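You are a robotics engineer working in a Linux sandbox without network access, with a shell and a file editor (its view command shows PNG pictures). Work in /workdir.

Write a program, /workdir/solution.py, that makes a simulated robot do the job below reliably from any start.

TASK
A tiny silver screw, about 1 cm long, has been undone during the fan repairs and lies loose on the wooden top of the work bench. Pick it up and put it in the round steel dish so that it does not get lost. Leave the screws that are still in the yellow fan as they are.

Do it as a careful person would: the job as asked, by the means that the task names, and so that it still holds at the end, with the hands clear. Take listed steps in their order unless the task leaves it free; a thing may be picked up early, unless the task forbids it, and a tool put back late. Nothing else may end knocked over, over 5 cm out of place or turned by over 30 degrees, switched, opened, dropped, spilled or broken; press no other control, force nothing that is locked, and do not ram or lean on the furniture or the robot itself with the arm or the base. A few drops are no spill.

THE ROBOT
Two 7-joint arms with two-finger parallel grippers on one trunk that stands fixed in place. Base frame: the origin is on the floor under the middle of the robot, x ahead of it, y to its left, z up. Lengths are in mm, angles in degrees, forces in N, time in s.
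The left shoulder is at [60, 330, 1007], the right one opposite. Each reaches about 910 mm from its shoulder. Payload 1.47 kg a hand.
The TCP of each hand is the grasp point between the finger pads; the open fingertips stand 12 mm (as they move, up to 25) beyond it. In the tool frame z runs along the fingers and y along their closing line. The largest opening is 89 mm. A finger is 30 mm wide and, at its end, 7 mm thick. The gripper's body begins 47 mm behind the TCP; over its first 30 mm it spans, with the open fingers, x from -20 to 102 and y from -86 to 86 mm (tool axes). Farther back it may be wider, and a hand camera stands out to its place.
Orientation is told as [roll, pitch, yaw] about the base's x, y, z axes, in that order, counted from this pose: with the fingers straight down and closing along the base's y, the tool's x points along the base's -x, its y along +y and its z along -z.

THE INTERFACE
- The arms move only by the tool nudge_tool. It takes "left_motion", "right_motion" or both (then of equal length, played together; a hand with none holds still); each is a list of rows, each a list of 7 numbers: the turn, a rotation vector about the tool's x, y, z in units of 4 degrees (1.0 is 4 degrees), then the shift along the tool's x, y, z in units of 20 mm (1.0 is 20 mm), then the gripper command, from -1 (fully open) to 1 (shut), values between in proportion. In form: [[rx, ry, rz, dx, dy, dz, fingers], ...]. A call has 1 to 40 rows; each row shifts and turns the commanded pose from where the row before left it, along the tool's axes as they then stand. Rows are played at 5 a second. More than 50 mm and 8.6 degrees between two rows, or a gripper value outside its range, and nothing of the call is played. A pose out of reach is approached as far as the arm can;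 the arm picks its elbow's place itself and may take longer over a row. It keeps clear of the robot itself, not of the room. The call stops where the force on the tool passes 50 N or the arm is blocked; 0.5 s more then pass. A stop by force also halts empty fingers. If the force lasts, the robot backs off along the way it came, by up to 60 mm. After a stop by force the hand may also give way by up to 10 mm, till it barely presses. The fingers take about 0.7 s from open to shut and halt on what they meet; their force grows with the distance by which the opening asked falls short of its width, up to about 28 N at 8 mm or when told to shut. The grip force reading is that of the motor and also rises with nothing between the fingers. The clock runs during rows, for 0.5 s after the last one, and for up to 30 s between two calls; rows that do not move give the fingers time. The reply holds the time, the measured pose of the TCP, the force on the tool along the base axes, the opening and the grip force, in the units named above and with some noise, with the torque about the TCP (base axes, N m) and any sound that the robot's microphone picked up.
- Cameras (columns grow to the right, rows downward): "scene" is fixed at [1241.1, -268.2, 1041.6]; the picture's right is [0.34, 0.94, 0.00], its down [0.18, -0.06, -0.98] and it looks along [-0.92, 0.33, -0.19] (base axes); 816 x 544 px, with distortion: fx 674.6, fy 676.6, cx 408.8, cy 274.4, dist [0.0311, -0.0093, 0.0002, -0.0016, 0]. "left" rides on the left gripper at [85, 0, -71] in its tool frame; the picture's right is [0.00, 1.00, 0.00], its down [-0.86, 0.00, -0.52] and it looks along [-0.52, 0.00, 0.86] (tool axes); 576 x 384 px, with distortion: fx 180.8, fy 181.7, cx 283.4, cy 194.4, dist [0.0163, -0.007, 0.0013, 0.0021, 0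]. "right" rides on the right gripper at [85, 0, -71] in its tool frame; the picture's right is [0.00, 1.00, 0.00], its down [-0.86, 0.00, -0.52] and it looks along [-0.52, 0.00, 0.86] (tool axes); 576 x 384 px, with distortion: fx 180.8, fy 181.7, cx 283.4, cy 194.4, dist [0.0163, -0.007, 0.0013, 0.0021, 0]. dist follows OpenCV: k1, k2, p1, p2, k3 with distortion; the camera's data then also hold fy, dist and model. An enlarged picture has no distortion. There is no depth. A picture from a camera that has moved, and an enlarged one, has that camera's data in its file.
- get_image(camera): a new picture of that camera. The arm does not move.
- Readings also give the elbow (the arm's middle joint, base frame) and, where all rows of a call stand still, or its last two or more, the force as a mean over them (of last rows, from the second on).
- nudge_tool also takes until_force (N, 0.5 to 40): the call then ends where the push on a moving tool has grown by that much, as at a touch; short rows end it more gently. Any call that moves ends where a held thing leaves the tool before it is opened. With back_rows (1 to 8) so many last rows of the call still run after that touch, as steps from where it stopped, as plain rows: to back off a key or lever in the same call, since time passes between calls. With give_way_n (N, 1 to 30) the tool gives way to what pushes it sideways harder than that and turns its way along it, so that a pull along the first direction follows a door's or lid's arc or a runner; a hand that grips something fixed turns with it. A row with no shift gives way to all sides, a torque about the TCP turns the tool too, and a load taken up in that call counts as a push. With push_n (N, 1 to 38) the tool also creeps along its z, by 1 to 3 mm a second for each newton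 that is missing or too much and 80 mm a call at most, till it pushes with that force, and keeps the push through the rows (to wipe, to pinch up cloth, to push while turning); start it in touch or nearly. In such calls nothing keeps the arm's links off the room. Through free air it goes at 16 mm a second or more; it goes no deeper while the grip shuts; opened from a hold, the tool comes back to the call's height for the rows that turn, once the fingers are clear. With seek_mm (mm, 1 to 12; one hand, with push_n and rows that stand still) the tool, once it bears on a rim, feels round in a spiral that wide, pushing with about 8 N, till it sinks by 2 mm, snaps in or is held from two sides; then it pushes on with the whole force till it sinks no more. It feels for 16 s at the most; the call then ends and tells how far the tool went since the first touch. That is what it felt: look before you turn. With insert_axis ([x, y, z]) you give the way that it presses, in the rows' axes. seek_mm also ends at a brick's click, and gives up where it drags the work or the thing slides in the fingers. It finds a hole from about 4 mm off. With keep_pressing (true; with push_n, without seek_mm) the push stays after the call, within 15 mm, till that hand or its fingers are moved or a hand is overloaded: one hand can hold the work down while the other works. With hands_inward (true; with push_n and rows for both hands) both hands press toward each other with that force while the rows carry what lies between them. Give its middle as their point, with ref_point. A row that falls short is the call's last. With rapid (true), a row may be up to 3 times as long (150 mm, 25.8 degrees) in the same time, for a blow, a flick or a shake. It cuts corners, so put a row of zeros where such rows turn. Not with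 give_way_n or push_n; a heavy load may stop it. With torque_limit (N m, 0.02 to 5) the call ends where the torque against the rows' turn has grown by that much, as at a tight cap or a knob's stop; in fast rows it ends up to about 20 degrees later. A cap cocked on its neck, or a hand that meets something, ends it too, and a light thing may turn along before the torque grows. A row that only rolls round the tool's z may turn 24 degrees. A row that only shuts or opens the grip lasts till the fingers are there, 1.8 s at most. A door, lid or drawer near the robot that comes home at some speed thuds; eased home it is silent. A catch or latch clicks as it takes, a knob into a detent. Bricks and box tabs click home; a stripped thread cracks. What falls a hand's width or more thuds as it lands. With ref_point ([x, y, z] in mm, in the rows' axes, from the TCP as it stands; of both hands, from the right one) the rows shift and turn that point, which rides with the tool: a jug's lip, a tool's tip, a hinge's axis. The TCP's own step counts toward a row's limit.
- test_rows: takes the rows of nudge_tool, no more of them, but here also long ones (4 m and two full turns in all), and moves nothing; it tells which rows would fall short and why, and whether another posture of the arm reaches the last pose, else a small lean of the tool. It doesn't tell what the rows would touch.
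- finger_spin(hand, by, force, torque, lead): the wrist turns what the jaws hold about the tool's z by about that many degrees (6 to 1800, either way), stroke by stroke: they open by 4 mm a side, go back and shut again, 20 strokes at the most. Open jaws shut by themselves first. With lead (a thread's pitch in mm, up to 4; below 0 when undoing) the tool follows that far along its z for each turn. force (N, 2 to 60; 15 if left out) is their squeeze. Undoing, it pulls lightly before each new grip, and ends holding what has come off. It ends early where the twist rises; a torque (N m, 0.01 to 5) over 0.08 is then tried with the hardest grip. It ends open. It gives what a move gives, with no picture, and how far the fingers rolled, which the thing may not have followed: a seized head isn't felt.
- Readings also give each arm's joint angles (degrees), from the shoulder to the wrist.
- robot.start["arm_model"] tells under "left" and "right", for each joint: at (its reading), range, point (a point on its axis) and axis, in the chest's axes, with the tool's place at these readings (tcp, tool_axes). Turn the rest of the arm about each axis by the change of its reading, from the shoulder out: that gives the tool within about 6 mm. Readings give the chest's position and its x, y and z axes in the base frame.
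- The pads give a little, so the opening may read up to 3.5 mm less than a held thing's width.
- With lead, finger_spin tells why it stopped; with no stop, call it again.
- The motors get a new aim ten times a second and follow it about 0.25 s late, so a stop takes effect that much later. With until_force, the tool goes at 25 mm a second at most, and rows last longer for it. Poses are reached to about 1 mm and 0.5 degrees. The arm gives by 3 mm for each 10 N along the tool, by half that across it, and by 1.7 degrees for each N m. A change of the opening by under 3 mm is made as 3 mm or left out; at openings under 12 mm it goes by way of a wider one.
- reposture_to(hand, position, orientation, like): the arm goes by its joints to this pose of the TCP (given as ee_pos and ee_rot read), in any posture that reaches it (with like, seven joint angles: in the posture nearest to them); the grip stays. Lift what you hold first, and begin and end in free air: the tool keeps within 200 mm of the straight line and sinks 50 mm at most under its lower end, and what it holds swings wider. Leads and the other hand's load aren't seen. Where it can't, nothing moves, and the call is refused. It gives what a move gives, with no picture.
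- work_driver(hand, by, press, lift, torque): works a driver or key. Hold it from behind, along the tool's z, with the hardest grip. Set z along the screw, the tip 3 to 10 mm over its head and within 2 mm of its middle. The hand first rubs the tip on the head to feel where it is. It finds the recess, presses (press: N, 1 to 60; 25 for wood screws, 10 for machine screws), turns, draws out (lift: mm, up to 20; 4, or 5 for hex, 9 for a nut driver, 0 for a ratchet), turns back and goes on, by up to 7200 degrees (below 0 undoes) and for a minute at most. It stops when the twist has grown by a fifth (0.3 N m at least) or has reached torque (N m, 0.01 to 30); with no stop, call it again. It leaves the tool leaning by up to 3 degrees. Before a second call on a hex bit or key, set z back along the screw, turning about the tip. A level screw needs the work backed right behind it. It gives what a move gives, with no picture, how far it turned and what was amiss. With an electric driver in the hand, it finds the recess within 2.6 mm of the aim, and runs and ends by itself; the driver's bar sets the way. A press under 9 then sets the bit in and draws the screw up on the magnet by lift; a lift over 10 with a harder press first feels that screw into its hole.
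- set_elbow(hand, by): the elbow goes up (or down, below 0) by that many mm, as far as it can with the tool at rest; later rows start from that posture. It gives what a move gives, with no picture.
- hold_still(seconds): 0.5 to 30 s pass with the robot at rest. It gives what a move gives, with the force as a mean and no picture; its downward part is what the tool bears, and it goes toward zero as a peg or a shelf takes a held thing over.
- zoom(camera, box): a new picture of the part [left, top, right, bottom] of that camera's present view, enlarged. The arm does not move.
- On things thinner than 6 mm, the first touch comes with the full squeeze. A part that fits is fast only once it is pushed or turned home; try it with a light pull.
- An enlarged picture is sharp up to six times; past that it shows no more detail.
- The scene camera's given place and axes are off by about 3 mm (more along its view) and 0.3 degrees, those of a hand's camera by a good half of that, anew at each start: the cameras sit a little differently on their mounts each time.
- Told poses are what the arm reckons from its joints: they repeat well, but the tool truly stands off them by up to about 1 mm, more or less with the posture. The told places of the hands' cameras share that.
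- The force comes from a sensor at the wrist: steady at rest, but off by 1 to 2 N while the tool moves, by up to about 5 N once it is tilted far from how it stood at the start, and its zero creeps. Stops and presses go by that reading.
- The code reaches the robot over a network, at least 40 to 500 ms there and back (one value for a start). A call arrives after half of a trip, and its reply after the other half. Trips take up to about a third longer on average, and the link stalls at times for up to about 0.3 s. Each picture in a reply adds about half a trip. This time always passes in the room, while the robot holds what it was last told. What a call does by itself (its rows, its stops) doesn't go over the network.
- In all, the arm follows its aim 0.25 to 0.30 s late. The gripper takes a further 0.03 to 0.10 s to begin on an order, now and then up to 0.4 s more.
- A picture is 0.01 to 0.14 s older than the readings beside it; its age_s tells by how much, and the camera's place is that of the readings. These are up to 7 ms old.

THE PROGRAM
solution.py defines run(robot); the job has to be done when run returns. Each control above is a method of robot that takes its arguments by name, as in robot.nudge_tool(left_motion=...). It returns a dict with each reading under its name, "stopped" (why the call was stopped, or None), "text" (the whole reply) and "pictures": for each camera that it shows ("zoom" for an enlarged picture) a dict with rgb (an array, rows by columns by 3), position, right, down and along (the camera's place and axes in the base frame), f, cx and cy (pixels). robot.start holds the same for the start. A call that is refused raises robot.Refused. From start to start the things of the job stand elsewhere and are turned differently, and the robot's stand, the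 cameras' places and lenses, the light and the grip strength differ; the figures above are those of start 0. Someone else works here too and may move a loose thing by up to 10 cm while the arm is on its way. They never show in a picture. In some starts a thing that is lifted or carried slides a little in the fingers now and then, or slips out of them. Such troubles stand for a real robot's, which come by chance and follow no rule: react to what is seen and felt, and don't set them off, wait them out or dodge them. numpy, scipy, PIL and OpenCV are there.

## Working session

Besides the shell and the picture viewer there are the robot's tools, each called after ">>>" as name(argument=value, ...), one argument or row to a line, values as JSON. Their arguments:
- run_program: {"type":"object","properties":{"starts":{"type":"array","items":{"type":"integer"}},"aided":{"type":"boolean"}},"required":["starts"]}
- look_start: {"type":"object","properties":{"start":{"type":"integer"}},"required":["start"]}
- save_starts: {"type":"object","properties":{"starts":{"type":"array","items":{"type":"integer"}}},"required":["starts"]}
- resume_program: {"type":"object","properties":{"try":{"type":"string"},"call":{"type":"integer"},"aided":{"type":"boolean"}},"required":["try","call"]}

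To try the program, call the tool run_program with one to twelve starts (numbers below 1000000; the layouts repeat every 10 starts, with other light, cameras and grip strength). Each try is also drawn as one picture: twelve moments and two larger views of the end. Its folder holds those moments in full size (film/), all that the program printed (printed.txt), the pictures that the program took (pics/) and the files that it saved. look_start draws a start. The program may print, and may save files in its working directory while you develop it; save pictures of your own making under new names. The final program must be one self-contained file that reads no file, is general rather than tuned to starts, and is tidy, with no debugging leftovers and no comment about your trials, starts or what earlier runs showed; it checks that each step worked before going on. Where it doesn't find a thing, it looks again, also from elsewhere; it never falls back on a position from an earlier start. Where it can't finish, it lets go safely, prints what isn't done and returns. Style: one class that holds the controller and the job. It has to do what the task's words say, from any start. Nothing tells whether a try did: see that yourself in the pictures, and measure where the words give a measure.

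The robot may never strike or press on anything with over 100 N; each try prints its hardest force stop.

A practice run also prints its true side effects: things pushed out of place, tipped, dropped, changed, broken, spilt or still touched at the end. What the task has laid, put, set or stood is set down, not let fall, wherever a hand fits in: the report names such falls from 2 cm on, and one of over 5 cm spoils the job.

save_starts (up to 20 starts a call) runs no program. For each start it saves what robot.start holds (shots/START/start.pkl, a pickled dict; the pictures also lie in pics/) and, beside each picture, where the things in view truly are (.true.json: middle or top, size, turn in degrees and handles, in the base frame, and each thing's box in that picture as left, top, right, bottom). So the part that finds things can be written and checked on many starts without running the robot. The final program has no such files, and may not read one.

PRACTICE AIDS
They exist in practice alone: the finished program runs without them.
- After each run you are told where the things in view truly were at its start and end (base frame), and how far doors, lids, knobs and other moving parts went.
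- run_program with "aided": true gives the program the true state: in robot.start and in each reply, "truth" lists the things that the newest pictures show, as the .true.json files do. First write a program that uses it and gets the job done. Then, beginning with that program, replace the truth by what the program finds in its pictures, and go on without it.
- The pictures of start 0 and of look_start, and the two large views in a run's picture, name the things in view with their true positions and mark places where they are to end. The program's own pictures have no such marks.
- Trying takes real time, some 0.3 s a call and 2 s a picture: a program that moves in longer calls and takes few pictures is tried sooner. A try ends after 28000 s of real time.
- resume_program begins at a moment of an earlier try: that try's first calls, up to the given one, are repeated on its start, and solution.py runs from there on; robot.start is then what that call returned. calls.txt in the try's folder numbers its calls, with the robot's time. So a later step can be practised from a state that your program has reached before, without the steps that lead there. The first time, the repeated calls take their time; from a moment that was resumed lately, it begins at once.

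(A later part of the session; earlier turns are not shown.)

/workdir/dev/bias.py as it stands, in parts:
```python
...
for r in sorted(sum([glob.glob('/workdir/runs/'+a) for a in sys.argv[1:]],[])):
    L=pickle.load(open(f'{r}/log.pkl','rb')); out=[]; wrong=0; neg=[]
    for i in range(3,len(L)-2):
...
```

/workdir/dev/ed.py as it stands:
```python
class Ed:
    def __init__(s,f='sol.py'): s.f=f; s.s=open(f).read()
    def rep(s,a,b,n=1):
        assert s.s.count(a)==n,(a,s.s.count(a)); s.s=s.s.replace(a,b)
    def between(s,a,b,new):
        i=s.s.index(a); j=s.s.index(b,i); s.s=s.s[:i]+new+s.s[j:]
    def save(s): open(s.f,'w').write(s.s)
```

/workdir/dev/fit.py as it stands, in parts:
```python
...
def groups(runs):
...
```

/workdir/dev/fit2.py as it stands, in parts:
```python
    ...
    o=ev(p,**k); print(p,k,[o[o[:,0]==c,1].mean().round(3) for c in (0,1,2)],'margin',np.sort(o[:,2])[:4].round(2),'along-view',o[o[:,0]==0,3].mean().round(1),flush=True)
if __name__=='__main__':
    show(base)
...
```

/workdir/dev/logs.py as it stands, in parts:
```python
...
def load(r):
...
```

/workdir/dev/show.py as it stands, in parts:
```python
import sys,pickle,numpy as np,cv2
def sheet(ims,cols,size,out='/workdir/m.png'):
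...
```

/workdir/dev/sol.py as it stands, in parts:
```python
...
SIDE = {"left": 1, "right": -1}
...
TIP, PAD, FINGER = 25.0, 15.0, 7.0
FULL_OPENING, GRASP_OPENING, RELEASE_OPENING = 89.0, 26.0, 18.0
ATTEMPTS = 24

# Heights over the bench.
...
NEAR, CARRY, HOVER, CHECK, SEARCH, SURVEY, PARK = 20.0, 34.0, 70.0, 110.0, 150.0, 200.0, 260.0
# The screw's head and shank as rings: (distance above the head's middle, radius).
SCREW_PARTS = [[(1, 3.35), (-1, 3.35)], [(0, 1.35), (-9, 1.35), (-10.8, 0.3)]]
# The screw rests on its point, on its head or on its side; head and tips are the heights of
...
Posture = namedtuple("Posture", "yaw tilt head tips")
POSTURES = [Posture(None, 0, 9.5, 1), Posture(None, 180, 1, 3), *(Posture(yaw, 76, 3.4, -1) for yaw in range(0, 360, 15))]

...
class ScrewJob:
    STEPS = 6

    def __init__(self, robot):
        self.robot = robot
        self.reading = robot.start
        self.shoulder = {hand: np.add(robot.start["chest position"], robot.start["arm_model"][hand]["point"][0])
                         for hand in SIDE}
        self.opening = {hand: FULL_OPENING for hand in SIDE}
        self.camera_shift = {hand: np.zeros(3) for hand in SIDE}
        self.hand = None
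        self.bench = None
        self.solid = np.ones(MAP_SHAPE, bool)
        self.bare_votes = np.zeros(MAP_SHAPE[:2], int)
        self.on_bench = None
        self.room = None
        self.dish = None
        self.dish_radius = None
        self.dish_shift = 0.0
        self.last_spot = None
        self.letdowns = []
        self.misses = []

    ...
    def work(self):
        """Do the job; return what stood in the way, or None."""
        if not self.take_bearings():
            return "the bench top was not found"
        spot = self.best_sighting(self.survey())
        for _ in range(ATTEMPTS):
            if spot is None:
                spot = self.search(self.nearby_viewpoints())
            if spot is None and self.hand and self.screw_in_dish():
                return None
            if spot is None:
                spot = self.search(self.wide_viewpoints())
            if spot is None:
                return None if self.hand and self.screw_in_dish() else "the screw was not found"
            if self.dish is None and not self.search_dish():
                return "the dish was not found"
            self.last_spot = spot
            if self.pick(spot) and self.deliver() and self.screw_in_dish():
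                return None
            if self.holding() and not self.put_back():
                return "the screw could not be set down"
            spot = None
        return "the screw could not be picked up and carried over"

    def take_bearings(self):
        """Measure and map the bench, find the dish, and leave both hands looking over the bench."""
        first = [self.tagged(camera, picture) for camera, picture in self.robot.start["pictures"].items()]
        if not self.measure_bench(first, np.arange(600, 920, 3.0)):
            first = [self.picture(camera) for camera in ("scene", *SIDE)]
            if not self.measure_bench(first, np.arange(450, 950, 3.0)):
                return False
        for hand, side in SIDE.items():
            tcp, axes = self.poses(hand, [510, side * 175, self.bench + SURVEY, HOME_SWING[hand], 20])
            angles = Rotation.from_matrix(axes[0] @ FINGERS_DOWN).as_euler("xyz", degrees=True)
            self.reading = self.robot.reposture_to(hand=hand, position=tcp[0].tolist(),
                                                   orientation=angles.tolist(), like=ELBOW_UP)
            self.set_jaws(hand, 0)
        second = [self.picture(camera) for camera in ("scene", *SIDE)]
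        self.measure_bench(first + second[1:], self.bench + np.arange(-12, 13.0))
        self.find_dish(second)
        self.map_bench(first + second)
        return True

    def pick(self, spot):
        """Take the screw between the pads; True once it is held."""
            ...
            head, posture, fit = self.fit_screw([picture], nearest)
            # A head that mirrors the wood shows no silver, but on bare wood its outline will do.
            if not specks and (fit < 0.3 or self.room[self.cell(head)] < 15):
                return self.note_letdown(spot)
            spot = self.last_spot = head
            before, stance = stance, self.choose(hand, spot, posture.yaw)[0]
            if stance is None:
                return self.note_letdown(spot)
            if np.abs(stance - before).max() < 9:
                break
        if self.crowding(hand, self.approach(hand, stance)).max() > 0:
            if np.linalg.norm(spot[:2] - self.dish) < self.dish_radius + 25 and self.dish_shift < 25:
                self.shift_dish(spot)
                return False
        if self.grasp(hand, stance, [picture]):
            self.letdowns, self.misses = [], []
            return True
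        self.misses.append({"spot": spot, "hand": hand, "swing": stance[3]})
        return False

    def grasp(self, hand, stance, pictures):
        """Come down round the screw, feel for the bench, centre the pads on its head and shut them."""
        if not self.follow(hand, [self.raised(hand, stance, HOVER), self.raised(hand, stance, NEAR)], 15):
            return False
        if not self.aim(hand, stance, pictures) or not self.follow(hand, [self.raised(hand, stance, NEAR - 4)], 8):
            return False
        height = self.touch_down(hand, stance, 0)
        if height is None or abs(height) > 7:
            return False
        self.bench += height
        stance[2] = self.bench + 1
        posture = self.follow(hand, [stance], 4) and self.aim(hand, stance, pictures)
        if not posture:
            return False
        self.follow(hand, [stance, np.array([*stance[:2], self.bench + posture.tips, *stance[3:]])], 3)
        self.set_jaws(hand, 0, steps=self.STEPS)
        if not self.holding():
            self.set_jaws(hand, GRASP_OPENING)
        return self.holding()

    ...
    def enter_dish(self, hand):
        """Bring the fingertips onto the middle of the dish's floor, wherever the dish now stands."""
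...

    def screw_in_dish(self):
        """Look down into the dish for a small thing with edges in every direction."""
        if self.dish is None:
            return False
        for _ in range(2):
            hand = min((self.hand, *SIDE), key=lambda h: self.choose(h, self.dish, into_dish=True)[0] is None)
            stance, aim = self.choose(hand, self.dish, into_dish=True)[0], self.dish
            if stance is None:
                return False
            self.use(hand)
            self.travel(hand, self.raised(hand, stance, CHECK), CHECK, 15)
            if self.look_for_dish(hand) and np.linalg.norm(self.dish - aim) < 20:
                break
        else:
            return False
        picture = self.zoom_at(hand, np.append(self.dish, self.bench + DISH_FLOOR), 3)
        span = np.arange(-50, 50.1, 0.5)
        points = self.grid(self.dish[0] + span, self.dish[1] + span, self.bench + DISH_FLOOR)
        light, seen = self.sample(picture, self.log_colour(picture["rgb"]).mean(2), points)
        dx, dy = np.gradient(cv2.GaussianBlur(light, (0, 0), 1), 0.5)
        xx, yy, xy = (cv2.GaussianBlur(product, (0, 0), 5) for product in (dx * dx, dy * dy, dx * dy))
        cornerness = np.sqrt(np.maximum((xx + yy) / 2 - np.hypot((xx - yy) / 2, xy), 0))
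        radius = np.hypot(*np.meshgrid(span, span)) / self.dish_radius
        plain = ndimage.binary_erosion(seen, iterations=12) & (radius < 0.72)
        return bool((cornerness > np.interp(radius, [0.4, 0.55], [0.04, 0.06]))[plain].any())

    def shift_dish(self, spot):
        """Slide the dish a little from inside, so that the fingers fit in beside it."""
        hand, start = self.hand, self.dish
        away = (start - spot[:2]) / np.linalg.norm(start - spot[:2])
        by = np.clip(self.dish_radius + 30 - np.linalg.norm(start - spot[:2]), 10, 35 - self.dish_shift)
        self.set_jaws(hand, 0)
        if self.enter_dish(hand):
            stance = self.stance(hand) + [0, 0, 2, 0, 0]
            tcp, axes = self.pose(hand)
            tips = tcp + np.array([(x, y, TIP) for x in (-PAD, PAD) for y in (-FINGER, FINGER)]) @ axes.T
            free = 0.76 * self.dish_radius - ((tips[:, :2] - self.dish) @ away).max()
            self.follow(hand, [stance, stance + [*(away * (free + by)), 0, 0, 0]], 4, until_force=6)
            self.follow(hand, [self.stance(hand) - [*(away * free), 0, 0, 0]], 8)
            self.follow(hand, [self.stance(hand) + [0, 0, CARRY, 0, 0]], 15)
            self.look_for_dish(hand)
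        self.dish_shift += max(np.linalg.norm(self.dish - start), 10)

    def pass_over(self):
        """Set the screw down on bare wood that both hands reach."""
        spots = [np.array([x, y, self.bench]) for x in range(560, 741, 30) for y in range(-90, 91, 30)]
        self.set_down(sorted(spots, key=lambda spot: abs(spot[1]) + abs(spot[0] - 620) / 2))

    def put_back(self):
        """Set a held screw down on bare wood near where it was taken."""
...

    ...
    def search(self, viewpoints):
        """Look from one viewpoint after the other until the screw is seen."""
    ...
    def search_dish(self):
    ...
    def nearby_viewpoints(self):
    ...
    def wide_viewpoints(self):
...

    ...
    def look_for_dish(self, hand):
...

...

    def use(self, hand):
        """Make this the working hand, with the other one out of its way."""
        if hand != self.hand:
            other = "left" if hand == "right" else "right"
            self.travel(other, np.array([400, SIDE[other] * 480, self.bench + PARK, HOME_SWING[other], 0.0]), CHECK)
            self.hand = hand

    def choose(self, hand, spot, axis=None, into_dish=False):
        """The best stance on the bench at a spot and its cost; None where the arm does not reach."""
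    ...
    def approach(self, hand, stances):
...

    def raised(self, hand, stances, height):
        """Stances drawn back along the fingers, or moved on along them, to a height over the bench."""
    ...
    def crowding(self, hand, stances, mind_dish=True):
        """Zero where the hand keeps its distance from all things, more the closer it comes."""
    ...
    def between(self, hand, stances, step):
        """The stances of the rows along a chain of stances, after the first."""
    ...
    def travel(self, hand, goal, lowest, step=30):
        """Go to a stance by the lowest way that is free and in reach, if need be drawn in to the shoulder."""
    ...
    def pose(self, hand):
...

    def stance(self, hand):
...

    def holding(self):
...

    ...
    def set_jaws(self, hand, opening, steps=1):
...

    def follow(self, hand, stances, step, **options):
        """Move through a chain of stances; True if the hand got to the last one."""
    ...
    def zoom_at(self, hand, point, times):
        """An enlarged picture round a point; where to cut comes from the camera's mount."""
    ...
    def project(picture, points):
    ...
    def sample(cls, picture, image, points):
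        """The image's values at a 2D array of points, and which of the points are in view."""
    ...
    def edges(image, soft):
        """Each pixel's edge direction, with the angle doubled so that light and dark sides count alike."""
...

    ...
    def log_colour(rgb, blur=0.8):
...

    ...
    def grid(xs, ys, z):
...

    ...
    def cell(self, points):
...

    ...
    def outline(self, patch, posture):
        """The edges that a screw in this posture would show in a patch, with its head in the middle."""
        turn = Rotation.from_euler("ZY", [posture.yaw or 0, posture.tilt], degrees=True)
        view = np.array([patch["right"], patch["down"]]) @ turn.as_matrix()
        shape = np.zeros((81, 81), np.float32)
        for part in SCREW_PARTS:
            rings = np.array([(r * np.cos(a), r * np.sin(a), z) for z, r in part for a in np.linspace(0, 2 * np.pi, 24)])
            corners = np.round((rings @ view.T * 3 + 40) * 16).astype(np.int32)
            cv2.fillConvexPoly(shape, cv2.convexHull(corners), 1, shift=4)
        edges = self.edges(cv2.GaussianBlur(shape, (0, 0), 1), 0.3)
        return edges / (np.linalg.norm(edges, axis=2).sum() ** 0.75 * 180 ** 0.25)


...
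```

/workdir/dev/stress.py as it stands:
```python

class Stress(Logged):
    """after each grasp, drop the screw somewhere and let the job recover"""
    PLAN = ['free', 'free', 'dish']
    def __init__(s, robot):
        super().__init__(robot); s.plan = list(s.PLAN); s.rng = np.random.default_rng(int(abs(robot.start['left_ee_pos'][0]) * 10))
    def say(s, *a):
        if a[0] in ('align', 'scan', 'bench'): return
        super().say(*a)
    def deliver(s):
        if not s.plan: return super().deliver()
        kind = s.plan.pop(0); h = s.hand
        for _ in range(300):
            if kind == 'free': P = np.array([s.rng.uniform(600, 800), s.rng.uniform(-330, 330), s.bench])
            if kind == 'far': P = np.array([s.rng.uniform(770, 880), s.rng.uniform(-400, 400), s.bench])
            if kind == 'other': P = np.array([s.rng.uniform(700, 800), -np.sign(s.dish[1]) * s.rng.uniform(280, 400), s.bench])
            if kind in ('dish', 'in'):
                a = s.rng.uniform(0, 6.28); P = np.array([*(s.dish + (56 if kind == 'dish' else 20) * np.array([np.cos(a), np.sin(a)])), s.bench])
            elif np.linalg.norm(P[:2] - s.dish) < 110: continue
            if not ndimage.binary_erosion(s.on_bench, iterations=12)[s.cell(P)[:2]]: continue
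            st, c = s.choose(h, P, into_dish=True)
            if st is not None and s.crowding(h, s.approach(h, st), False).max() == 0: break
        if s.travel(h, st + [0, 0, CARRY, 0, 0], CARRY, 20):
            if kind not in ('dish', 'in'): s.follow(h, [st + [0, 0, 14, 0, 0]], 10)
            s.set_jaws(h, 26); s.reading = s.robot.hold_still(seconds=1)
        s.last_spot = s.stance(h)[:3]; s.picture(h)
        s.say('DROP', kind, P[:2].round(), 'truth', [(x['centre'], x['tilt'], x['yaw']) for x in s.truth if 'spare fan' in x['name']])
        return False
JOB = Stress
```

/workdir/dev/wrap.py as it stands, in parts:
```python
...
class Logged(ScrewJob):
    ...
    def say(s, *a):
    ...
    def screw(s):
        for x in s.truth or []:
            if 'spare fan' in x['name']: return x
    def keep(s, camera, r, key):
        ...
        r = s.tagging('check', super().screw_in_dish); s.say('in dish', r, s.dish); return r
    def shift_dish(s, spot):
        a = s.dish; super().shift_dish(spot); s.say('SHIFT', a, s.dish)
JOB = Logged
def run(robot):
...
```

```bash
cd /workdir/dev && cat > cls.py <<'E'
import pickle,numpy as np,sys,glob,cv2,os
import sol
from sol import *
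S=ScrewJob
if not os.path.exists('/tmp/groups.pkl'):
    G=[]
    for r in sorted(glob.glob('/workdir/runs/00[6789]_*')):
        L=pickle.load(open(f'{r}/log.pkl','rb'))
        for i in range(3,len(L)-2):
            if L[i-1][0]=='align' and all(L[k][0]=='close' and 'z' in L[k][1] for k in (i,i+1,i+2)):
                t=[x for x in L[i+2][3]['truth'] or [] if 'spare fan' in x['name']]
                if not t: continue
                spot=np.append(t[0]['centre'][:2],765)
                G.append((r[-11:],i,t[0],L[i+2][3]['bench'],spot,[S.patch(L[k][2],spot) for k in (i,i+1,i+2)]))
    pickle.dump(G,open('/tmp/groups.pkl','wb'))
G=pickle.load(open('/tmp/groups.pkl','rb'))
def outline(patch,posture,mode,parts):
    turn = Rotation.from_euler("ZY", [posture.yaw or 0, posture.tilt], degrees=True)
    view = np.array([patch["right"], patch["down"], patch["along"]]) @ turn.as_matrix()
    shape = np.zeros((81, 81), np.float32)
    a=np.linspace(0,2*np.pi,24)
    order=parts if view[2,2]>0 else parts[::-1]
    for n,part in enumerate(order):
        rings = np.concatenate([np.stack([r*np.cos(a),r*np.sin(a),0*a+z],1) for z, r in part])
        corners = np.round((rings @ view[:2].T * 3 + 40) * 16).astype(np.int32)
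        cv2.fillConvexPoly(shape, cv2.convexHull(corners), 1+n*mode, shift=4)
    e = S.edges(cv2.GaussianBlur(shape, (0, 0), 1), 0.3)
    return e / (np.linalg.norm(e, axis=2).sum() ** 0.75 * 180 ** 0.25)
def ev(mode,parts,weights=((1,1,1),(2,1,1),(1,0,0))):
    span=np.arange(-12,12.1,.5); res={w:[] for w in weights}
    for r,i,t,bench,spot,ps in G:
        heads=[S.grid(spot[0]+span,spot[1]+span,bench+p.head) for p in POSTURES]; fits=[]
        for patch in ps:
            e=np.pad(S.edges(S.log_colour(patch['rgb']),.05)*patch['seen'][...,None],((40,40),(40,40),(0,0)))
            fits.append([S.sample(patch,cv2.matchTemplate(e,outline(patch,p,mode,parts),cv2.TM_CCORR),h)[0] for p,h in zip(POSTURES,heads)])
        fits=np.array(fits); c=0 if t['tilt']<30 else 1 if t['tilt']>150 else 2
        for w in weights:
            tot=np.tensordot(w,fits,1).reshape(len(POSTURES),-1).max(1)/sum(w); cs=np.array([tot[0],tot[1],tot[2:].max()])
            res[w].append((cs[c]-np.delete(cs,c).max(),c,cs.argmax(),cs[c]))
    for w in weights:
        o=np.array(res[w]); print(mode,parts[1],w,len(o),'wrong',[f'{int(a)}>{int(b)}' for m,a,b,_ in o if m<0],'margins',np.sort(o[:,0])[:6].round(2),'fit',o[:,3].mean().round(2),flush=True)
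if __name__=='__main__':
    H=SCREW_PARTS[0]
    if sys.argv[1]=='a':
        ev(0,SCREW_PARTS); ev(1,[H,[(-1,1.35),(-9,1.35),(-10.8,.3)]])
    else:
        ev(0.6,[H,[(-1,1.35),(-9,1.35),(-11.3,.3)]]); ev(0,[H,[(-1,1.35),(-9,1.35),(-11.5,.3)]])
E
python3 -c "import cls; print(len(cls.G))"; (python3 cls.py a > /tmp/a.txt &) ; python3 cls.py b; sleep 5; cat /tmp/a.txt
```

```text
138
0.6 [(-1, 1.35), (-9, 1.35), (-11.3, 0.3)] (1, 1, 1) 138 wrong ['1>2'] margins [-0.02  0.01  0.03  0.03  0.03  0.03] fit 0.47
0.6 [(-1, 1.35), (-9, 1.35), (-11.3, 0.3)] (2, 1, 1) 138 wrong ['1>2', '1>0'] margins [-0.02 -0.01  0.01  0.02  0.02  0.02] fit 0.48
0.6 [(-1, 1.35), (-9, 1.35), (-11.3, 0.3)] (1, 0, 0) 138 wrong ['1>0', '2>1', '1>0', '2>0', '1>0', '1>2', '1>0', '1>0', '1>0', '1>0', '1>2', '2>0', '1>0', '1>2', '1>0', '2>1', '1>0', '1>0', '1>0', '2>0', '1>0', '1>2', '1>0', '2>0', '1>0', '1>0', '1>0', '1>0', '1>0', '1>0', '1>0', '1>0', '1>0', '2>1', '1>0', '2>0', '1>0', '2>0', '1>0', '1>0', '1>0', '2>0', '2>0'] margins [-0.19 -0.13 -0.13 -0.12 -0.12 -0.12] fit 0.51
0 [(-1, 1.35), (-9, 1.35), (-11.5, 0.3)] (1, 1, 1) 138 wrong ['2>1', '2>1', '2>0', '2>1', '2>1', '2>0', '2>0'] margins [-0.04 -0.02 -0.02 -0.02 -0.02 -0.01] fit 0.45
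0 [(-1, 1.35), (-9, 1.35), (-11.5, 0.3)] (2, 1, 1) 138 wrong ['2>1', '2>1', '2>0', '2>1', '2>1', '2>0', '2>0'] margins [-0.07 -0.05 -0.03 -0.02 -0.01 -0.01] fit 0.45
0 [(-1, 1.35), (-9, 1.35), (-11.5, 0.3)] (1, 0, 0) 138 wrong ['2>1', '2>0', '1>2', '1>0', '1>0', '1>0', '1>0', '1>2', '2>0', '1>0', '0>1', '2>1', '1>0', '1>0', '2>0', '1>2', '1>0', '2>1', '1>0', '1>2', '2>1', '2>0', '2>1', '1>2', '1>0', '2>0', '2>0', '1>0', '1>0', '2>1', '2>1'] margins [-0.15 -0.13 -0.08 -0.06 -0.05 -0.05] fit 0.49
0 [(0, 1.35), (-9, 1.35), (-10.8, 0.3)] (1, 1, 1) 138 wrong ['2>1', '2>1', '2>0', '2>1', '2>1', '2>0', '2>0'] margins [-0.02 -0.02 -0.01 -0.01 -0.   -0.  ] fit 0.46
0 [(0, 1.35), (-9, 1.35), (-10.8, 0.3)] (2, 1, 1) 138 wrong ['2>1', '2>0', '2>1', '2>0'] margins [-0.06 -0.06 -0.02 -0.01  0.01  0.01] fit 0.46
0 [(0, 1.35), (-9, 1.35), (-10.8, 0.3)] (1, 0, 0) 138 wrong ['2>0', '1>0', '1>0', '1>0', '1>0', '1>2', '2>0', '1>0', '0>1', '2>1', '1>0', '1>0', '2>0', '1>2', '1>0', '2>1', '1>0', '1>2', '1>2', '1>0', '2>0', '2>0', '1>0', '2>0', '1>0', '2>1', '2>1', '2>1'] margins [-0.15 -0.13 -0.07 -0.05 -0.05 -0.05] fit 0.5
1 [(-1, 1.35), (-9, 1.35), (-10.8, 0.3)] (1, 1, 1) 138 wrong ['1>2', '1>0'] margins [-0.02 -0.01  0.    0.01  0.01  0.01] fit 0.49
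1 [(-1, 1.35), (-9, 1.35), (-10.8, 0.3)] (2, 1, 1) 138 wrong ['1>0'] margins [-0.07  0.01  0.01  0.01  0.02  0.02] fit 0.49
1 [(-1, 1.35), (-9, 1.35), (-10.8, 0.3)] (1, 0, 0) 138 wrong ['1>0', '2>1', '1>0', '1>0', '1>0', '1>0', '1>0', '1>0', '2>0', '1>0', '1>2', '1>0', '1>0', '1>0', '1>0', '2>0', '1>0', '1>0', '2>0', '1>0', '1>0', '1>0', '1>0', '1>0', '1>0', '1>0', '1>0', '1>0', '2>1', '1>0', '2>0', '1>0', '2>0', '1>0', '1>0', '1>0', '2>0', '2>0'] margins [-0.27 -0.18 -0.17 -0.16 -0.16 -0.15] fit 0.53
```

```bash
cd /workdir/dev && python3 - <<'E'
from ed import Ed
e=Ed()
e.rep("[(0, 1.35), (-9, 1.35), (-10.8, 0.3)]]","[(-1, 1.35), (-9, 1.35), (-11.3, 0.3)]]")
e.rep("Posture(None, 180, 1, 3)","Posture(None, 180, 1, 2)")
e.rep("    STEPS = 6\n\n",""); e.rep("steps=self.STEPS","steps=6")
e.between("        view = np.array([patch[\"right\"], patch[\"down\"]])","        edges = self.edges(cv2.GaussianBlur(shape",'''        view = np.array([patch["right"], patch["down"], patch["along"]]) @ turn.as_matrix()
        far_to_near = SCREW_PARTS if view[2, 2] > 0 else SCREW_PARTS[::-1]
        shape = np.zeros((81, 81), np.float32)
        for shade, part in zip((1.0, 1.6), far_to_near):
            rings = np.array([(r * np.cos(a), r * np.sin(a), z) for z, r in part for a in np.linspace(0, 2 * np.pi, 24)])
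            corners = np.round((rings @ view[:2].T * 3 + 40) * 16).astype(np.int32)
            cv2.fillConvexPoly(shape, cv2.convexHull(corners), shade, shift=4)
''')
e.rep('''            if np.abs(stance - before).max() < 9:
                break
''','''            if np.abs(stance - before).max() < 9:
                break
        else:
            stance[3:] = before[3:]
''')
e.save()
open('stress.py','w').write('''

class Stress(Logged):
    """after each grasp, drop the screw somewhere and let the job recover"""
    QUIET = ('align', 'scan', 'bench', 'fit')
    PLANS = {0: ['far', 'far', 'far'], 1: ['far', 'near'], 2: ['near', 'in'], 3: ['other', 'near'], 4: ['near', 'near'], 5: ['near', 'other'], 6: ['other', 'far'], 7: ['near', 'far'], 8: ['near', 'other'], 9: ['near', 'in']}
    def __init__(s, robot):
        super().__init__(robot); s.plan = None; s.rng = np.random.default_rng(int(abs(robot.start['left_ee_pos'][0]) * 10) + int(robot.start['pictures']['scene']['rgb'].sum() % 1000))
    def deliver(s):
        if s.plan is None:
            D = np.array([(668,88),(659,184),(693,-88),(680,280),(674,20),(628,169),(643,237),(663,259),(656,-36),(588,-93)])
            s.plan = list(s.PLANS[int(np.linalg.norm(D - s.dish, axis=1).argmin())])
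        if not s.plan or s.choose(s.hand, s.dish, into_dish=True)[0] is None: return super().deliver()
        kind = s.plan.pop(0); h = s.hand
        for _ in range(300):
            if kind == 'free': P = np.array([s.rng.uniform(600, 800), s.rng.uniform(-330, 330), s.bench])
            if kind == 'far': P = np.array([s.rng.uniform(780, 880), s.rng.uniform(-300, 300), s.bench])
            if kind == 'other': P = np.array([s.rng.uniform(650, 800), -np.sign(s.dish[1]) * s.rng.uniform(280, 450), s.bench])
            if kind in ('near', 'in'):
                a = s.rng.uniform(0, 6.28); P = np.array([*(s.dish + (84 if kind == 'near' else 24) * np.array([np.cos(a), np.sin(a)])), s.bench])
            elif np.linalg.norm(P[:2] - s.dish) < 110: continue
            if not ndimage.binary_erosion(s.on_bench, iterations=10)[s.cell(P)[:2]]: continue
            st, c = s.choose(h, P, into_dish=kind == 'in')
            if st is not None and s.crowding(h, s.approach(h, st), kind != 'in').max() == 0: break
        else: print('no place', kind); return super().deliver()
        if s.travel(h, st + [0, 0, CARRY, 0, 0], CARRY, 20):
            if kind != 'in': s.follow(h, [st + [0, 0, 3 if kind == 'near' else 12, 0, 0]], 10)
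            s.set_jaws(h, 18); s.reading = s.robot.hold_still(seconds=1)
        s.last_spot = s.stance(h)[:3]
        s.follow(h, [s.raised(h, s.stance(h), 50)], 15); s.zoom_at(h, s.last_spot, 2); t = s.screw()
        if kind == 'near' and t:
            c = np.array(t['centre'][:2]); gap = np.linalg.norm(c - s.dish); want = s.rng.uniform(47, 60); u = (c - s.dish) / gap
            s.dish_shift = 35 - (gap - want); ScrewJob.shift_dish(s, np.append(s.dish - u * 20, 0)); s.dish_shift = 0
            s.say('MOVED DISH to', s.dish, 'gap', round(gap), '->', round(np.linalg.norm(c - s.dish)), 'want', round(want))
        s.say('DROP', kind, P[:2].round(), 'truth', t and (t['centre'], t['tilt']))
        return False
JOB = Stress
''')
E
cat sol.py wrap.py stress.py > ../solution.py && python3 -m py_compile ../solution.py
```

```text
(no output)
```

>>> run_program(
  starts=[40,42,43,47,48,49],
  aided=true,
)

```text
start 40: the program ran to its end; ended at 382 s after 260 calls; force stops 0; side effects: none; picture: runs/010_start40/film.png
truly, at the start (base frame, mm): spare fan screw 1 middle [776.0, -65.0, 765.0], turned 127.0 degrees; screw dish middle [668.0, 88.0, 772.0], turned 23.0 degrees
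truly, at the end (base frame, mm): spare fan screw 1 middle [661.0, 93.0, 772.0], turned -143.0 degrees; screw dish middle [668.0, 88.0, 772.0], turned 23.0 degrees; tester screwdriver middle [901.0, 266.0, 768.0], turned -3.0 degrees; desk fan motor cage middle [985.0, 74.0, 843.0], turned 7.0 degrees; desk fan middle [984.0, 84.0, 776.0], turned 7.0 degrees; paint brush middle [890.0, 374.0, 768.0], turned 12.0 degrees
truly, parts that move: tool drawer slides from 0 (shut) to 320 (open) mm: 0 at the start, 0 to 0 on the way, 0 at the end; spares drawer slides from 0 (shut) to 320 (open) mm: 0 at the start, 0 to 0 on the way, 0 at the end; desk fan switch slides from 0 (shut) to 12 (open) mm: 0 at the start, 0 to 0 on the way, 0 at the end; desk fan impeller turns from 0 (shut) to 360 (open) degrees: -0 at the start, -0 to -0 on the way, -0 at the end
52 touch 2.7 right [777.0, -66.0, 761.0, 325.0, 20.0]
64 grasp True 6.8
80 DROP far [831. -35.] truth ([813.0, -53.0, 762.0], 74)
105 grasp False 26.0
136 touch -0.4 right [828.0, -137.0, 760.0, 205.0, -25.0]
144 grasp True 6.8
153 DROP far [829. -97.] truth ([838.0, -98.0, 762.0], 75)
188 touch 0.1 right [835.0, -107.0, 760.0, 225.0, -40.0]
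204 grasp True 7.2
216 DROP far [822.  72.] truth ([814.0, 68.0, 765.0], 180)
256 touch -0.5 left [813.0, 69.0, 760.0, 165.0, -25.0]
263 grasp True 2.0
265 CALL 173 nudge_tool in follow/follow/travel force 1 stopped in row 5 (left hand): the held thing left the tool; the commanded pose is now the measured one
265 FOLLOW FAILED left [670.0, 86.0, 794.0, 165.0, 0.0] [747.0, 80.0, 793.0, 165.0, -14.0] stopped in row 5 (left hand): the held thing left the tool; the commanded pose is now the  [29.6, 54.4, -17.3, 65.6, 23.2, 49.1, -27.4]
290 touch -0.1 left [793.0, 77.0, 760.0, 175.0, -20.0]
297 grasp True 2.0
299 CALL 199 nudge_tool in follow/follow/travel force 1 stopped in row 4 (left hand): the held thing left the tool; the commanded pose is now the measured one
299 FOLLOW FAILED left [672.0, 88.0, 794.0, 175.0, 0.0] [756.0, 84.0, 794.0, 175.0, -15.0] stopped in row 4 (left hand): the held thing left the tool; the commanded pose is now the  [29.5, 55.1, -17.3, 64.6, 20.6, 47.8, -15.3]
324 touch 0.1 left [789.0, 78.0, 760.0, 175.0, -20.0]
331 grasp True 2.0
333 CALL 225 nudge_tool in follow/follow/travel force 1 stopped in row 4 (left hand): the held thing left the tool; the commanded pose is now the measured one
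333 FOLLOW FAILED left [670.0, 90.0, 794.0, 175.0, 0.0] [753.0, 84.0, 795.0, 175.0, -15.0] stopped in row 4 (left hand): the held thing left the tool; the commanded pose is now the  [28.5, 54.1, -15.1, 65.8, 18.0, 47.3, -13.9]
358 touch -0.2 left [785.0, 81.0, 760.0, 175.0, -20.0]
365 grasp True 2.0
372 touch 11.1 left [672.0, 88.0, 771.0, 175.0, 0.0]
379 in dish True [670.  88.]
The screw is in the dish.

start 42: the program ran to its end; ended at 173 s after 183 calls; force stops 0; side effects: none; picture: runs/010_start42/film.png
truly, at the start (base frame, mm): spare fan screw 1 middle [588.0, 38.0, 765.0], turned -101.0 degrees; screw dish middle [693.0, -88.0, 772.0], turned 139.0 degrees
truly, at the end (base frame, mm): spare fan screw 1 middle [676.0, -77.0, 772.0], turned -152.0 degrees; screw dish middle [702.0, -90.0, 772.0], turned 138.0 degrees; desk fan screw 4 middle [887.0, -163.0, 792.0], turned 0.0 degrees; desk fan screw 1 middle [887.0, -11.0, 792.0], turned 0.0 degrees; desk fan switch middle [957.0, -72.0, 905.0], slid to 0.0 (shut 0.0, open 12.0); desk fan motor cage middle [963.0, -96.0, 843.0], turned 0.0 degrees; desk fan impeller middle [963.0, -86.0, 797.0], turned to -0.0 degrees (shut 0.0, open 360.0); desk fan middle [963.0, -86.0, 776.0], turned 0.0 degrees; tester screwdriver middle [901.0, 105.0, 768.0], turned -10.0 degrees; desk fan cord middle [944.0, -365.0, 784.0]; paint brush middle [902.0, 213.0, 768.0], turned 5.0 degrees; desk fan plug middle [953.0, -368.0, 767.0], turned 100.0 degrees; tool drawer middle [732.0, 208.0, 644.0], slid to 0.0 (shut 0.0, open 320.0)
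truly, parts that move: tool drawer slides from 0 (shut) to 320 (open) mm: 0 at the start, 0 to 0 on the way, 0 at the end; desk fan switch slides from 0 (shut) to 12 (open) mm: 0 at the start, 0 to 0 on the way, 0 at the end; desk fan impeller turns from 0 (shut) to 360 (open) degrees: -0 at the start, -0 to -0 on the way, -0 at the end
34 touch -0.0 right [588.0, 38.0, 760.0, 325.0, 0.0]
40 grasp True 6.8
59 touch 6.3 right [694.0, -88.0, 766.0, 325.0, 0.0]
68 MOVED DISH to [720. -90.] gap 91 -> 65 want 51
68 DROP near [ 777. -102.] truth ([784.0, -102.0, 762.0], 74)
104 touch 6.2 right [722.0, -94.0, 766.0, 155.0, 0.0]
112 SHIFT [722. -94.] [702. -90.]
135 touch -0.1 right [779.0, -98.0, 760.0, 135.0, -20.0]
142 grasp True 6.8
149 DROP in [685. -77.] truth ([676.0, -77.0, 772.0], 180)
170 in dish True [702. -90.]
The screw is in the dish.

start 43: the program ran to its end; ended at 225 s after 186 calls; force stops 0; side effects: none; picture: runs/010_start43/film.png
truly, at the start (base frame, mm): spare fan screw 1 middle [663.0, 7.0, 765.0], turned 77.0 degrees; screw dish middle [680.0, 280.0, 772.0], turned 173.0 degrees
truly, at the end (base frame, mm): spare fan screw 1 middle [684.0, 285.0, 769.0], turned 159.0 degrees; screw dish middle [686.0, 299.0, 772.0], turned 174.0 degrees; dust cloth middle [882.0, 402.0, 761.0], its own corners [[768.0, 492.0, 761.0], [789.0, 297.0, 761.0], [986.0, 316.0, 761.0], [965.0, 511.0, 761.0]], 100% lying open; paint brush middle [896.0, 225.0, 768.0], turned 8.0 degrees; tester screwdriver middle [899.0, 117.0, 768.0], turned -7.0 degrees; desk fan screw 1 middle [889.0, 1.0, 792.0], turned 3.0 degrees; spray bottle middle [1112.0, 315.0, 895.0], turned -67.0 degrees
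truly, parts that move: tool drawer slides from 0 (shut) to 320 (open) mm: 0 at the start, 0 to 0 on the way, 0 at the end; desk fan switch slides from 0 (shut) to 12 (open) mm: 0 at the start, 0 to 0 on the way, 0 at the end; desk fan impeller turns from 0 (shut) to 360 (open) degrees: -0 at the start, -0 to -0 on the way, -0 at the end; spares drawer slides from 0 (shut) to 320 (open) mm: 0 at the start, 0 to 0 on the way, 0 at the end
36 touch 0.8 left [663.0, 5.0, 760.0, 35.0, -0.0]
41 grasp True 6.8
60 DROP other [ 668. -284.] truth ([661.0, -273.0, 762.0], 74)
71 grasp False 25.9
108 touch 0.2 right [748.0, -272.0, 760.0, 235.0, -0.0]
113 grasp True 7.2
122 touch -0.1 right [620.0, 0.0, 760.0, 235.0, -0.0]
151 touch -0.5 left [617.0, -2.0, 759.0, 115.0, 0.0]
161 grasp True 7.2
180 touch 6.3 left [680.0, 282.0, 766.0, 105.0, 0.0]
187 MOVED DISH to [686. 296.] gap 82 -> 66 want 58
187 DROP near [709. 361.] truth ([712.0, 357.0, 762.0], 75)
207 touch -0.2 left [709.0, 359.0, 759.0, 245.0, -10.0]
213 grasp True 7.2
218 touch 8.0 left [686.0, 296.0, 767.0, 245.0, -0.0]
224 in dish True [684. 300.]
The screw is in the dish.

start 47: the program ran to its end; ended at 197 s after 150 calls; force stops 0; side effects: none; picture: runs/010_start47/film.png
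truly, at the start (base frame, mm): spare fan screw 1 middle [621.0, 71.0, 765.0], turned 72.0 degrees; screw dish middle [663.0, 258.0, 772.0], turned -69.0 degrees
truly, at the end (base frame, mm): spare fan screw 1 middle [636.0, 256.0, 772.0], turned -171.0 degrees; screw dish middle [654.0, 256.0, 772.0], turned -66.0 degrees; tester screwdriver middle [941.0, 113.0, 768.0], turned -9.0 degrees; paint brush middle [939.0, 222.0, 768.0], turned 6.0 degrees; dust cloth middle [929.0, 399.0, 761.0], its own corners [[817.0, 491.0, 761.0], [834.0, 295.0, 761.0], [1031.0, 311.0, 761.0], [1015.0, 506.0, 761.0]], 100% lying open
truly, parts that move: tool drawer slides from 0 (shut) to 320 (open) mm: 0 at the start, 0 to 0 on the way, 0 at the end; desk fan switch slides from 0 (shut) to 12 (open) mm: 0 at the start, 0 to 0 on the way, 0 at the end; desk fan impeller turns from 0 (shut) to 360 (open) degrees: -0 at the start, -0 to -0 on the way, -0 at the end; spray bottle trigger turns from 0 (shut) to 20 (open) degrees: -0 at the start, -0 to -0 on the way, -0 at the end
42 touch -1.7 left [620.0, 70.0, 760.0, 35.0, -0.0]
57 grasp True 7.1
74 touch 6.0 left [661.0, 258.0, 766.0, 35.0, 0.0]
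83 MOVED DISH to [634. 236.] gap 85 -> 51 want 55
83 DROP near [595. 204.] truth ([594.0, 205.0, 766.0], 0)
111 touch 6.2 left [636.0, 239.0, 766.0, 235.0, -0.0]
119 SHIFT [636. 240.] [656. 260.]
138 touch 0.0 left [599.0, 212.0, 760.0, 235.0, 0.0]
145 grasp True 7.1
156 DROP far [832.  83.] truth ([857.0, 95.0, 765.0], 180)
175 touch 0.1 left [853.0, 95.0, 760.0, 195.0, -35.0]
181 grasp True 2.0
189 touch 11.5 left [651.0, 258.0, 772.0, 195.0, -0.0]
195 in dish True [658. 254.]
The screw is in the dish.

start 48: the program ran to its end; ended at 165 s after 199 calls; force stops 0; side effects: none; picture: runs/010_start48/film.png
truly, at the start (base frame, mm): spare fan screw 1 middle [502.0, -177.0, 765.0], turned -37.0 degrees; screw dish middle [656.0, -36.0, 772.0], turned 0.0 degrees
truly, at the end (base frame, mm): screw dish middle [673.0, -7.0, 772.0], turned 0.0 degrees; tester screwdriver middle [898.0, 97.0, 768.0], turned -14.0 degrees; desk fan motor cage middle [947.0, -107.0, 843.0], turned -4.0 degrees; desk fan impeller middle [948.0, -98.0, 797.0], turned to -0.0 degrees (shut 0.0, open 360.0); desk fan middle [948.0, -98.0, 776.0], turned -4.0 degrees; paint brush middle [907.0, 205.0, 768.0], turned 1.0 degrees; tool drawer middle [736.0, 211.0, 644.0], slid to 0.0 (shut 0.0, open 320.0)
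truly, parts that move: tool drawer slides from 0 (shut) to 320 (open) mm: 0 at the start, 0 to 0 on the way, 0 at the end; spares drawer slides from 0 (shut) to 320 (open) mm: 0 at the start, 0 to 0 on the way, 0 at the end; desk fan switch slides from 0 (shut) to 12 (open) mm: 0 at the start, 0 to 0 on the way, 0 at the end; desk fan impeller turns from 0 (shut) to 360 (open) degrees: -0 at the start, -0 to -0 on the way, -0 at the end
28 touch 0.3 right [500.0, -177.0, 759.0, 325.0, -0.0]
33 grasp True 6.8
51 touch 6.1 right [650.0, -40.0, 765.0, 315.0, 0.0]
60 MOVED DISH to [670.  -8.] gap 84 -> 46 want 48
60 DROP near [685.  36.] truth ([689.0, 34.0, 762.0], 74)
81 in dish False [670.  -6.]
163 in dish False [670.  -6.]
Not done, the screw is not known to be in the dish: the screw was not found.

start 49: the program ran to its end; ended at 112 s after 137 calls; force stops 0; side effects: none; picture: runs/010_start49/film.png
truly, at the start (base frame, mm): spare fan screw 1 middle [640.0, -177.0, 765.0], turned -133.0 degrees; screw dish middle [588.0, -93.0, 772.0], turned -112.0 degrees
truly, at the end (base frame, mm): spare fan screw 1 middle [587.0, -109.0, 773.0], turned -132.0 degrees; screw dish middle [563.0, -105.0, 772.0], turned -111.0 degrees; desk fan switch middle [924.0, -102.0, 905.0], slid to 0.0 (shut 0.0, open 12.0); desk fan motor cage middle [927.0, -126.0, 843.0], turned -6.0 degrees; tester screwdriver middle [886.0, 79.0, 768.0], turned -16.0 degrees; desk fan impeller middle [928.0, -117.0, 797.0], turned to -0.0 degrees (shut 0.0, open 360.0); desk fan middle [928.0, -117.0, 776.0], turned -6.0 degrees
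truly, parts that move: tool drawer slides from 0 (shut) to 320 (open) mm: 0 at the start, 0 to 0 on the way, 0 at the end; spares drawer slides from 0 (shut) to 320 (open) mm: 0 at the start, 0 to 0 on the way, 0 at the end; desk fan switch slides from 0 (shut) to 12 (open) mm: 0 at the start, 0 to 0 on the way, 0 at the end; desk fan impeller turns from 0 (shut) to 360 (open) degrees: -0 at the start, -0 to -0 on the way, -0 at the end
31 touch 0.2 right [641.0, -178.0, 760.0, 325.0, -0.0]
36 grasp True 6.8
54 touch 6.1 right [543.0, -128.0, 766.0, 305.0, 0.0]
63 MOVED DISH to [ 564. -104.] gap 83 -> 105 want 51
63 DROP near [637. -28.] truth ([636.0, -28.0, 766.0], 0)
79 touch -0.1 right [636.0, -29.0, 760.0, 305.0, 0.0]
84 grasp True 6.8
91 DROP in [ 587. -109.] truth ([587.0, -109.0, 773.0], 1)
110 in dish True [ 562. -104.]
The screw is in the dish.
```

```bash
cd /workdir/dev && grep -h -E "grasp True|held thing" ../runs/007_start33/printed.txt | cut -c1-150; python3 - <<'E'
import pickle,numpy as np,cv2,sys
from show import sheet
from sol import ScrewJob as S
ims=[]
L=pickle.load(open(f'/workdir/runs/010_start48/log.pkl','rb'))
c=np.array([689,34,762.])
first=max(i for i,l in enumerate(L) if l[0]=='close')
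for i,(tag,cam,p,m) in enumerate(L):
    if i<=first+4 or 'z' not in cam: continue
    u,v=S.project(p,c); d=(c-p['position'])@p['along']; h=int(45*p['f']/d)
    if 30<u<p['rgb'].shape[1]-30 and 30<v<p['rgb'].shape[0]-30:
        u=int(u);v=int(v); ims.append((f'48 {i} {tag} {cam}',cv2.copyMakeBorder(p['rgb'],400,400,400,400,cv2.BORDER_CONSTANT)[v+400-h:v+400+h,u+400-h:u+400+h]))
ims=ims[:18]
L=pickle.load(open(f'/workdir/runs/010_start40/log.pkl','rb'))
idx=[i for i in range(3,len(L)-1) if all(L[k][0]=='close' and 'z' in L[k][1] for k in (i,i-1,i-2))][-4:]
for i in idx: ims.append((f'40 {i}',L[i][2]['rgb'][:,96:480]))
sheet(ims,6,(250,250))
E
```

```text
58 grasp True 2.1
62 FOLLOW FAILED left [773.0, -110.0, 795.0, 175.0, -35.0] [748.0, -59.0, 793.0, 156.0, -25.0] stopped in row 17 (left hand): the held thing left the 
82 grasp True 2.1
110 grasp True 7.3
112 FOLLOW FAILED left [657.0, 219.0, 795.0, 175.0, 0.0] [607.0, -37.0, 794.0, 175.0, -4.0] stopped in row 8 (left hand): the held thing left the tool
133 grasp True 6.6
137 FOLLOW FAILED left [682.0, 274.0, 795.0, 95.0, 0.0] [652.0, 170.0, 794.0, 95.0, -0.0] stopped in row 16 (left hand): the held thing left the tool;
157 grasp True 6.6
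```

View /workdir/m.png

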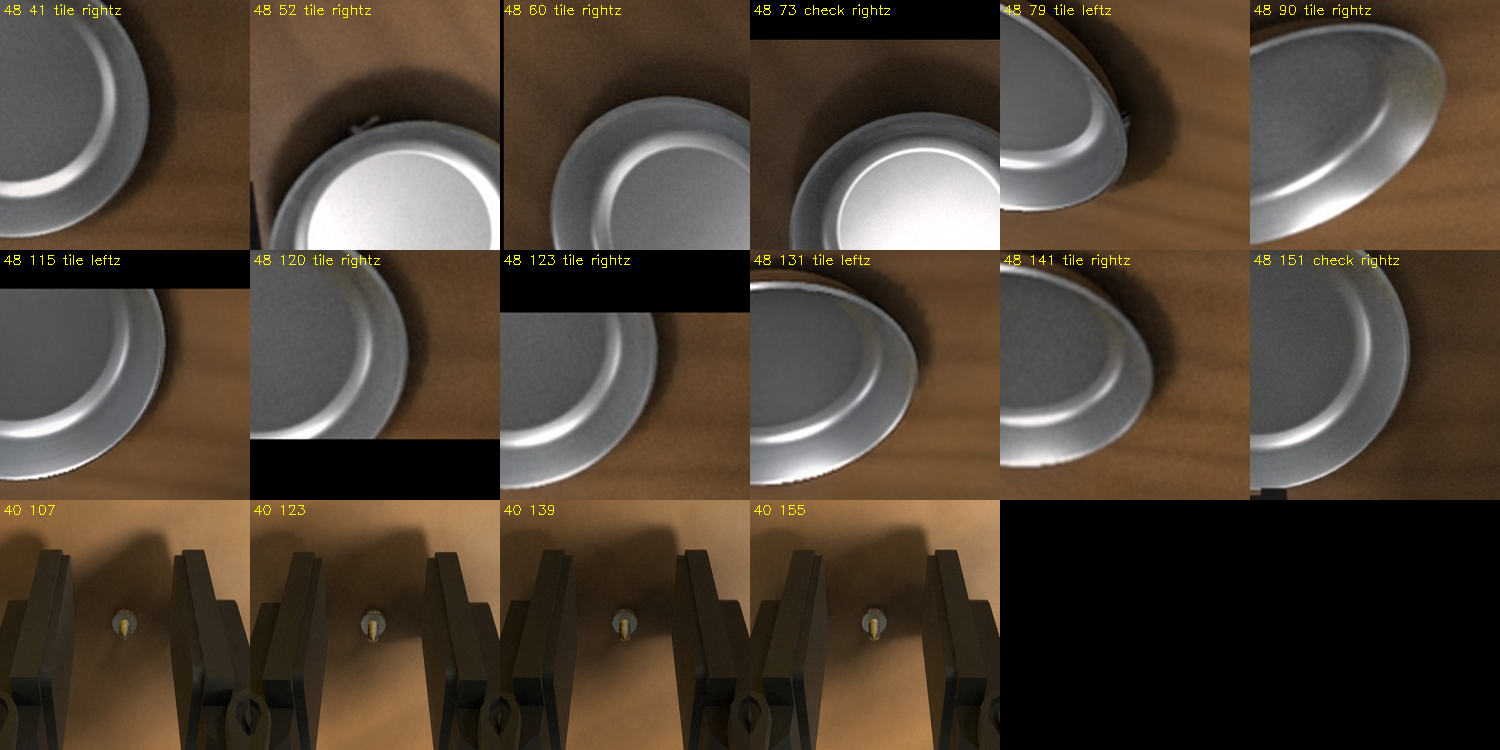

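```bash
cd /workdir/dev && python3 - <<'E'
from ed import Ed
e=Ed()
e.rep("        self.dish_shift = 0.0\n","        self.dish_moved = np.zeros(2)\n        self.dish_shifts = 0\n")
e.between("        for _ in range(ATTEMPTS):","    def take_bearings(self):",'''        for _ in range(ATTEMPTS):
            if spot is None:
                spot = self.search(self.nearby_viewpoints())
            if spot is None and self.screw_in_dish():
                return None
            if spot is None:
                spot = self.search(self.wide_viewpoints())
            if self.dish is None and not self.search_dish():
                return "the dish was not found"
            if spot is None:
                if self.screw_in_dish():
                    return None
                # It may have rolled under the dish's rim, on any side.
                if not self.shift_dish(self.last_spot, 100, 120 * self.dish_shifts):
                    return "the screw was not found"
                continue
            self.last_spot = spot
            if self.pick(spot) and self.deliver() and self.screw_in_dish():
                return None
            if self.holding() and not self.put_back():
                return "the screw could not be set down"
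            spot = None
        return "the screw could not be picked up and carried over"

''')
e.between("        if self.crowding(hand, self.approach(hand, stance)).max() > 0:","        if self.grasp(hand",'''        if self.crowding(hand, self.approach(hand, stance)).max() > 0 and self.shift_dish(spot, 25):
            return False
''')
e.between("    def screw_in_dish(self):","        picture = self.zoom_at(hand, np.append(self.dish",'''    def screw_in_dish(self):
        """Look down into the dish for a small thing with edges in every direction."""
        if self.last_spot is None or self.dish is None:
            return False
        for _ in range(2):
            hand, aim = self.use_for_dish(), self.dish
            if hand is None:
                return False
            self.travel(hand, self.raised(hand, self.choose(hand, aim, into_dish=True)[0], CHECK), CHECK, 15)
            if self.look_for_dish(hand) and np.linalg.norm(self.dish - aim) < 20:
                break
        else:
            return False
''')
e.between("    def shift_dish(self, spot):","    def pass_over(self):",'''    def shift_dish(self, spot, within, turn=0):
        """Slide the dish from inside, away from a spot near its rim but never far from its own place."""
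        if spot is None or np.linalg.norm(spot[:2] - self.dish) > self.dish_radius + within or self.dish_shifts >= 4:
            return False
        x, y = self.dish - self.dish_moved - spot[:2]
        angle = np.arctan2(y, x) + np.radians(turn)
        move = DISH_PLAY * np.array([np.cos(angle), np.sin(angle)]) - self.dish_moved
        length = np.linalg.norm(move)
        if length < 10 or not self.use_for_dish():
            return False
        hand, way = self.hand, move / length
        self.dish_shifts += 1
        self.set_jaws(hand, 0)
        if self.enter_dish(hand):
            start, stance, (tcp, axes) = self.dish, self.stance(hand) + [0, 0, 2, 0, 0], self.pose(hand)
            tips = tcp + np.array([(x, y, TIP) for x in (-PAD, PAD) for y in (-FINGER, FINGER)]) @ axes.T
            free = 0.76 * self.dish_radius - ((tips[:, :2] - self.dish) @ way).max()
            self.follow(hand, [stance, stance + [*(way * (free + length)), 0, 0, 0]], 4, until_force=6)
            self.follow(hand, [self.stance(hand) - [*(way * free), 0, 0, 0]], 8)
            self.dish_moved += self.dish - start if self.look_for_dish(hand) else move
        return True

''')
e.rep("self.dish_moved += self.dish - start if self.look_for_dish(hand) else move","seen = self.look_for_dish(hand)\n            self.dish_moved += self.dish - start if seen else move")
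e.rep("ATTEMPTS = 24\n","ATTEMPTS, DISH_PLAY = 24, 27.0\n")
e.rep('''    def use(self, hand):''','''    def use_for_dish(self):
        """Go on with a hand that reaches the dish, the present one if it does; None if there is none."""
        for hand in filter(None, (self.hand, *SIDE)):
            if self.choose(hand, self.dish, into_dish=True)[0] is not None:
                self.use(hand)
                return hand
        return None

    def use(self, hand):''')
e.save()
e=Ed('wrap.py')
e.between("    def shift_dish(s, spot):","JOB = Logged",'''    def shift_dish(s, *k):
        a = s.dish; r = super().shift_dish(*k); s.say('SHIFT', r, k[1:], a, s.dish, s.dish_moved); return r
''')
e.save()
e=Ed('stress.py')
e.between("            s.dish_shift = 35","            s.say('MOVED",'''            global DISH_PLAY
            keep, DISH_PLAY = DISH_PLAY, gap - want; s.dish_moved = np.zeros(2)
            ScrewJob.shift_dish(s, np.append(s.dish - u * 20, 0), 100); DISH_PLAY = keep; s.dish_moved = np.zeros(2); s.dish_shifts = 0
''')
e.rep("s.rng.uniform(47, 60)","s.rng.uniform(44, 56)")
e.between("    PLANS =","    def __init__","    PLANS = {0: ['near'], 1: ['far', 'near'], 2: ['near', 'far'], 3: ['near', 'far'], 4: ['near', 'far'], 5: ['near', 'other'], 6: ['other', 'near'], 7: ['near'], 8: ['near', 'other'], 9: ['near', 'other']}\n")
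e.save()
E
cat sol.py wrap.py stress.py > ../solution.py && python3 -m py_compile ../solution.py
```

```text
(no output)
```

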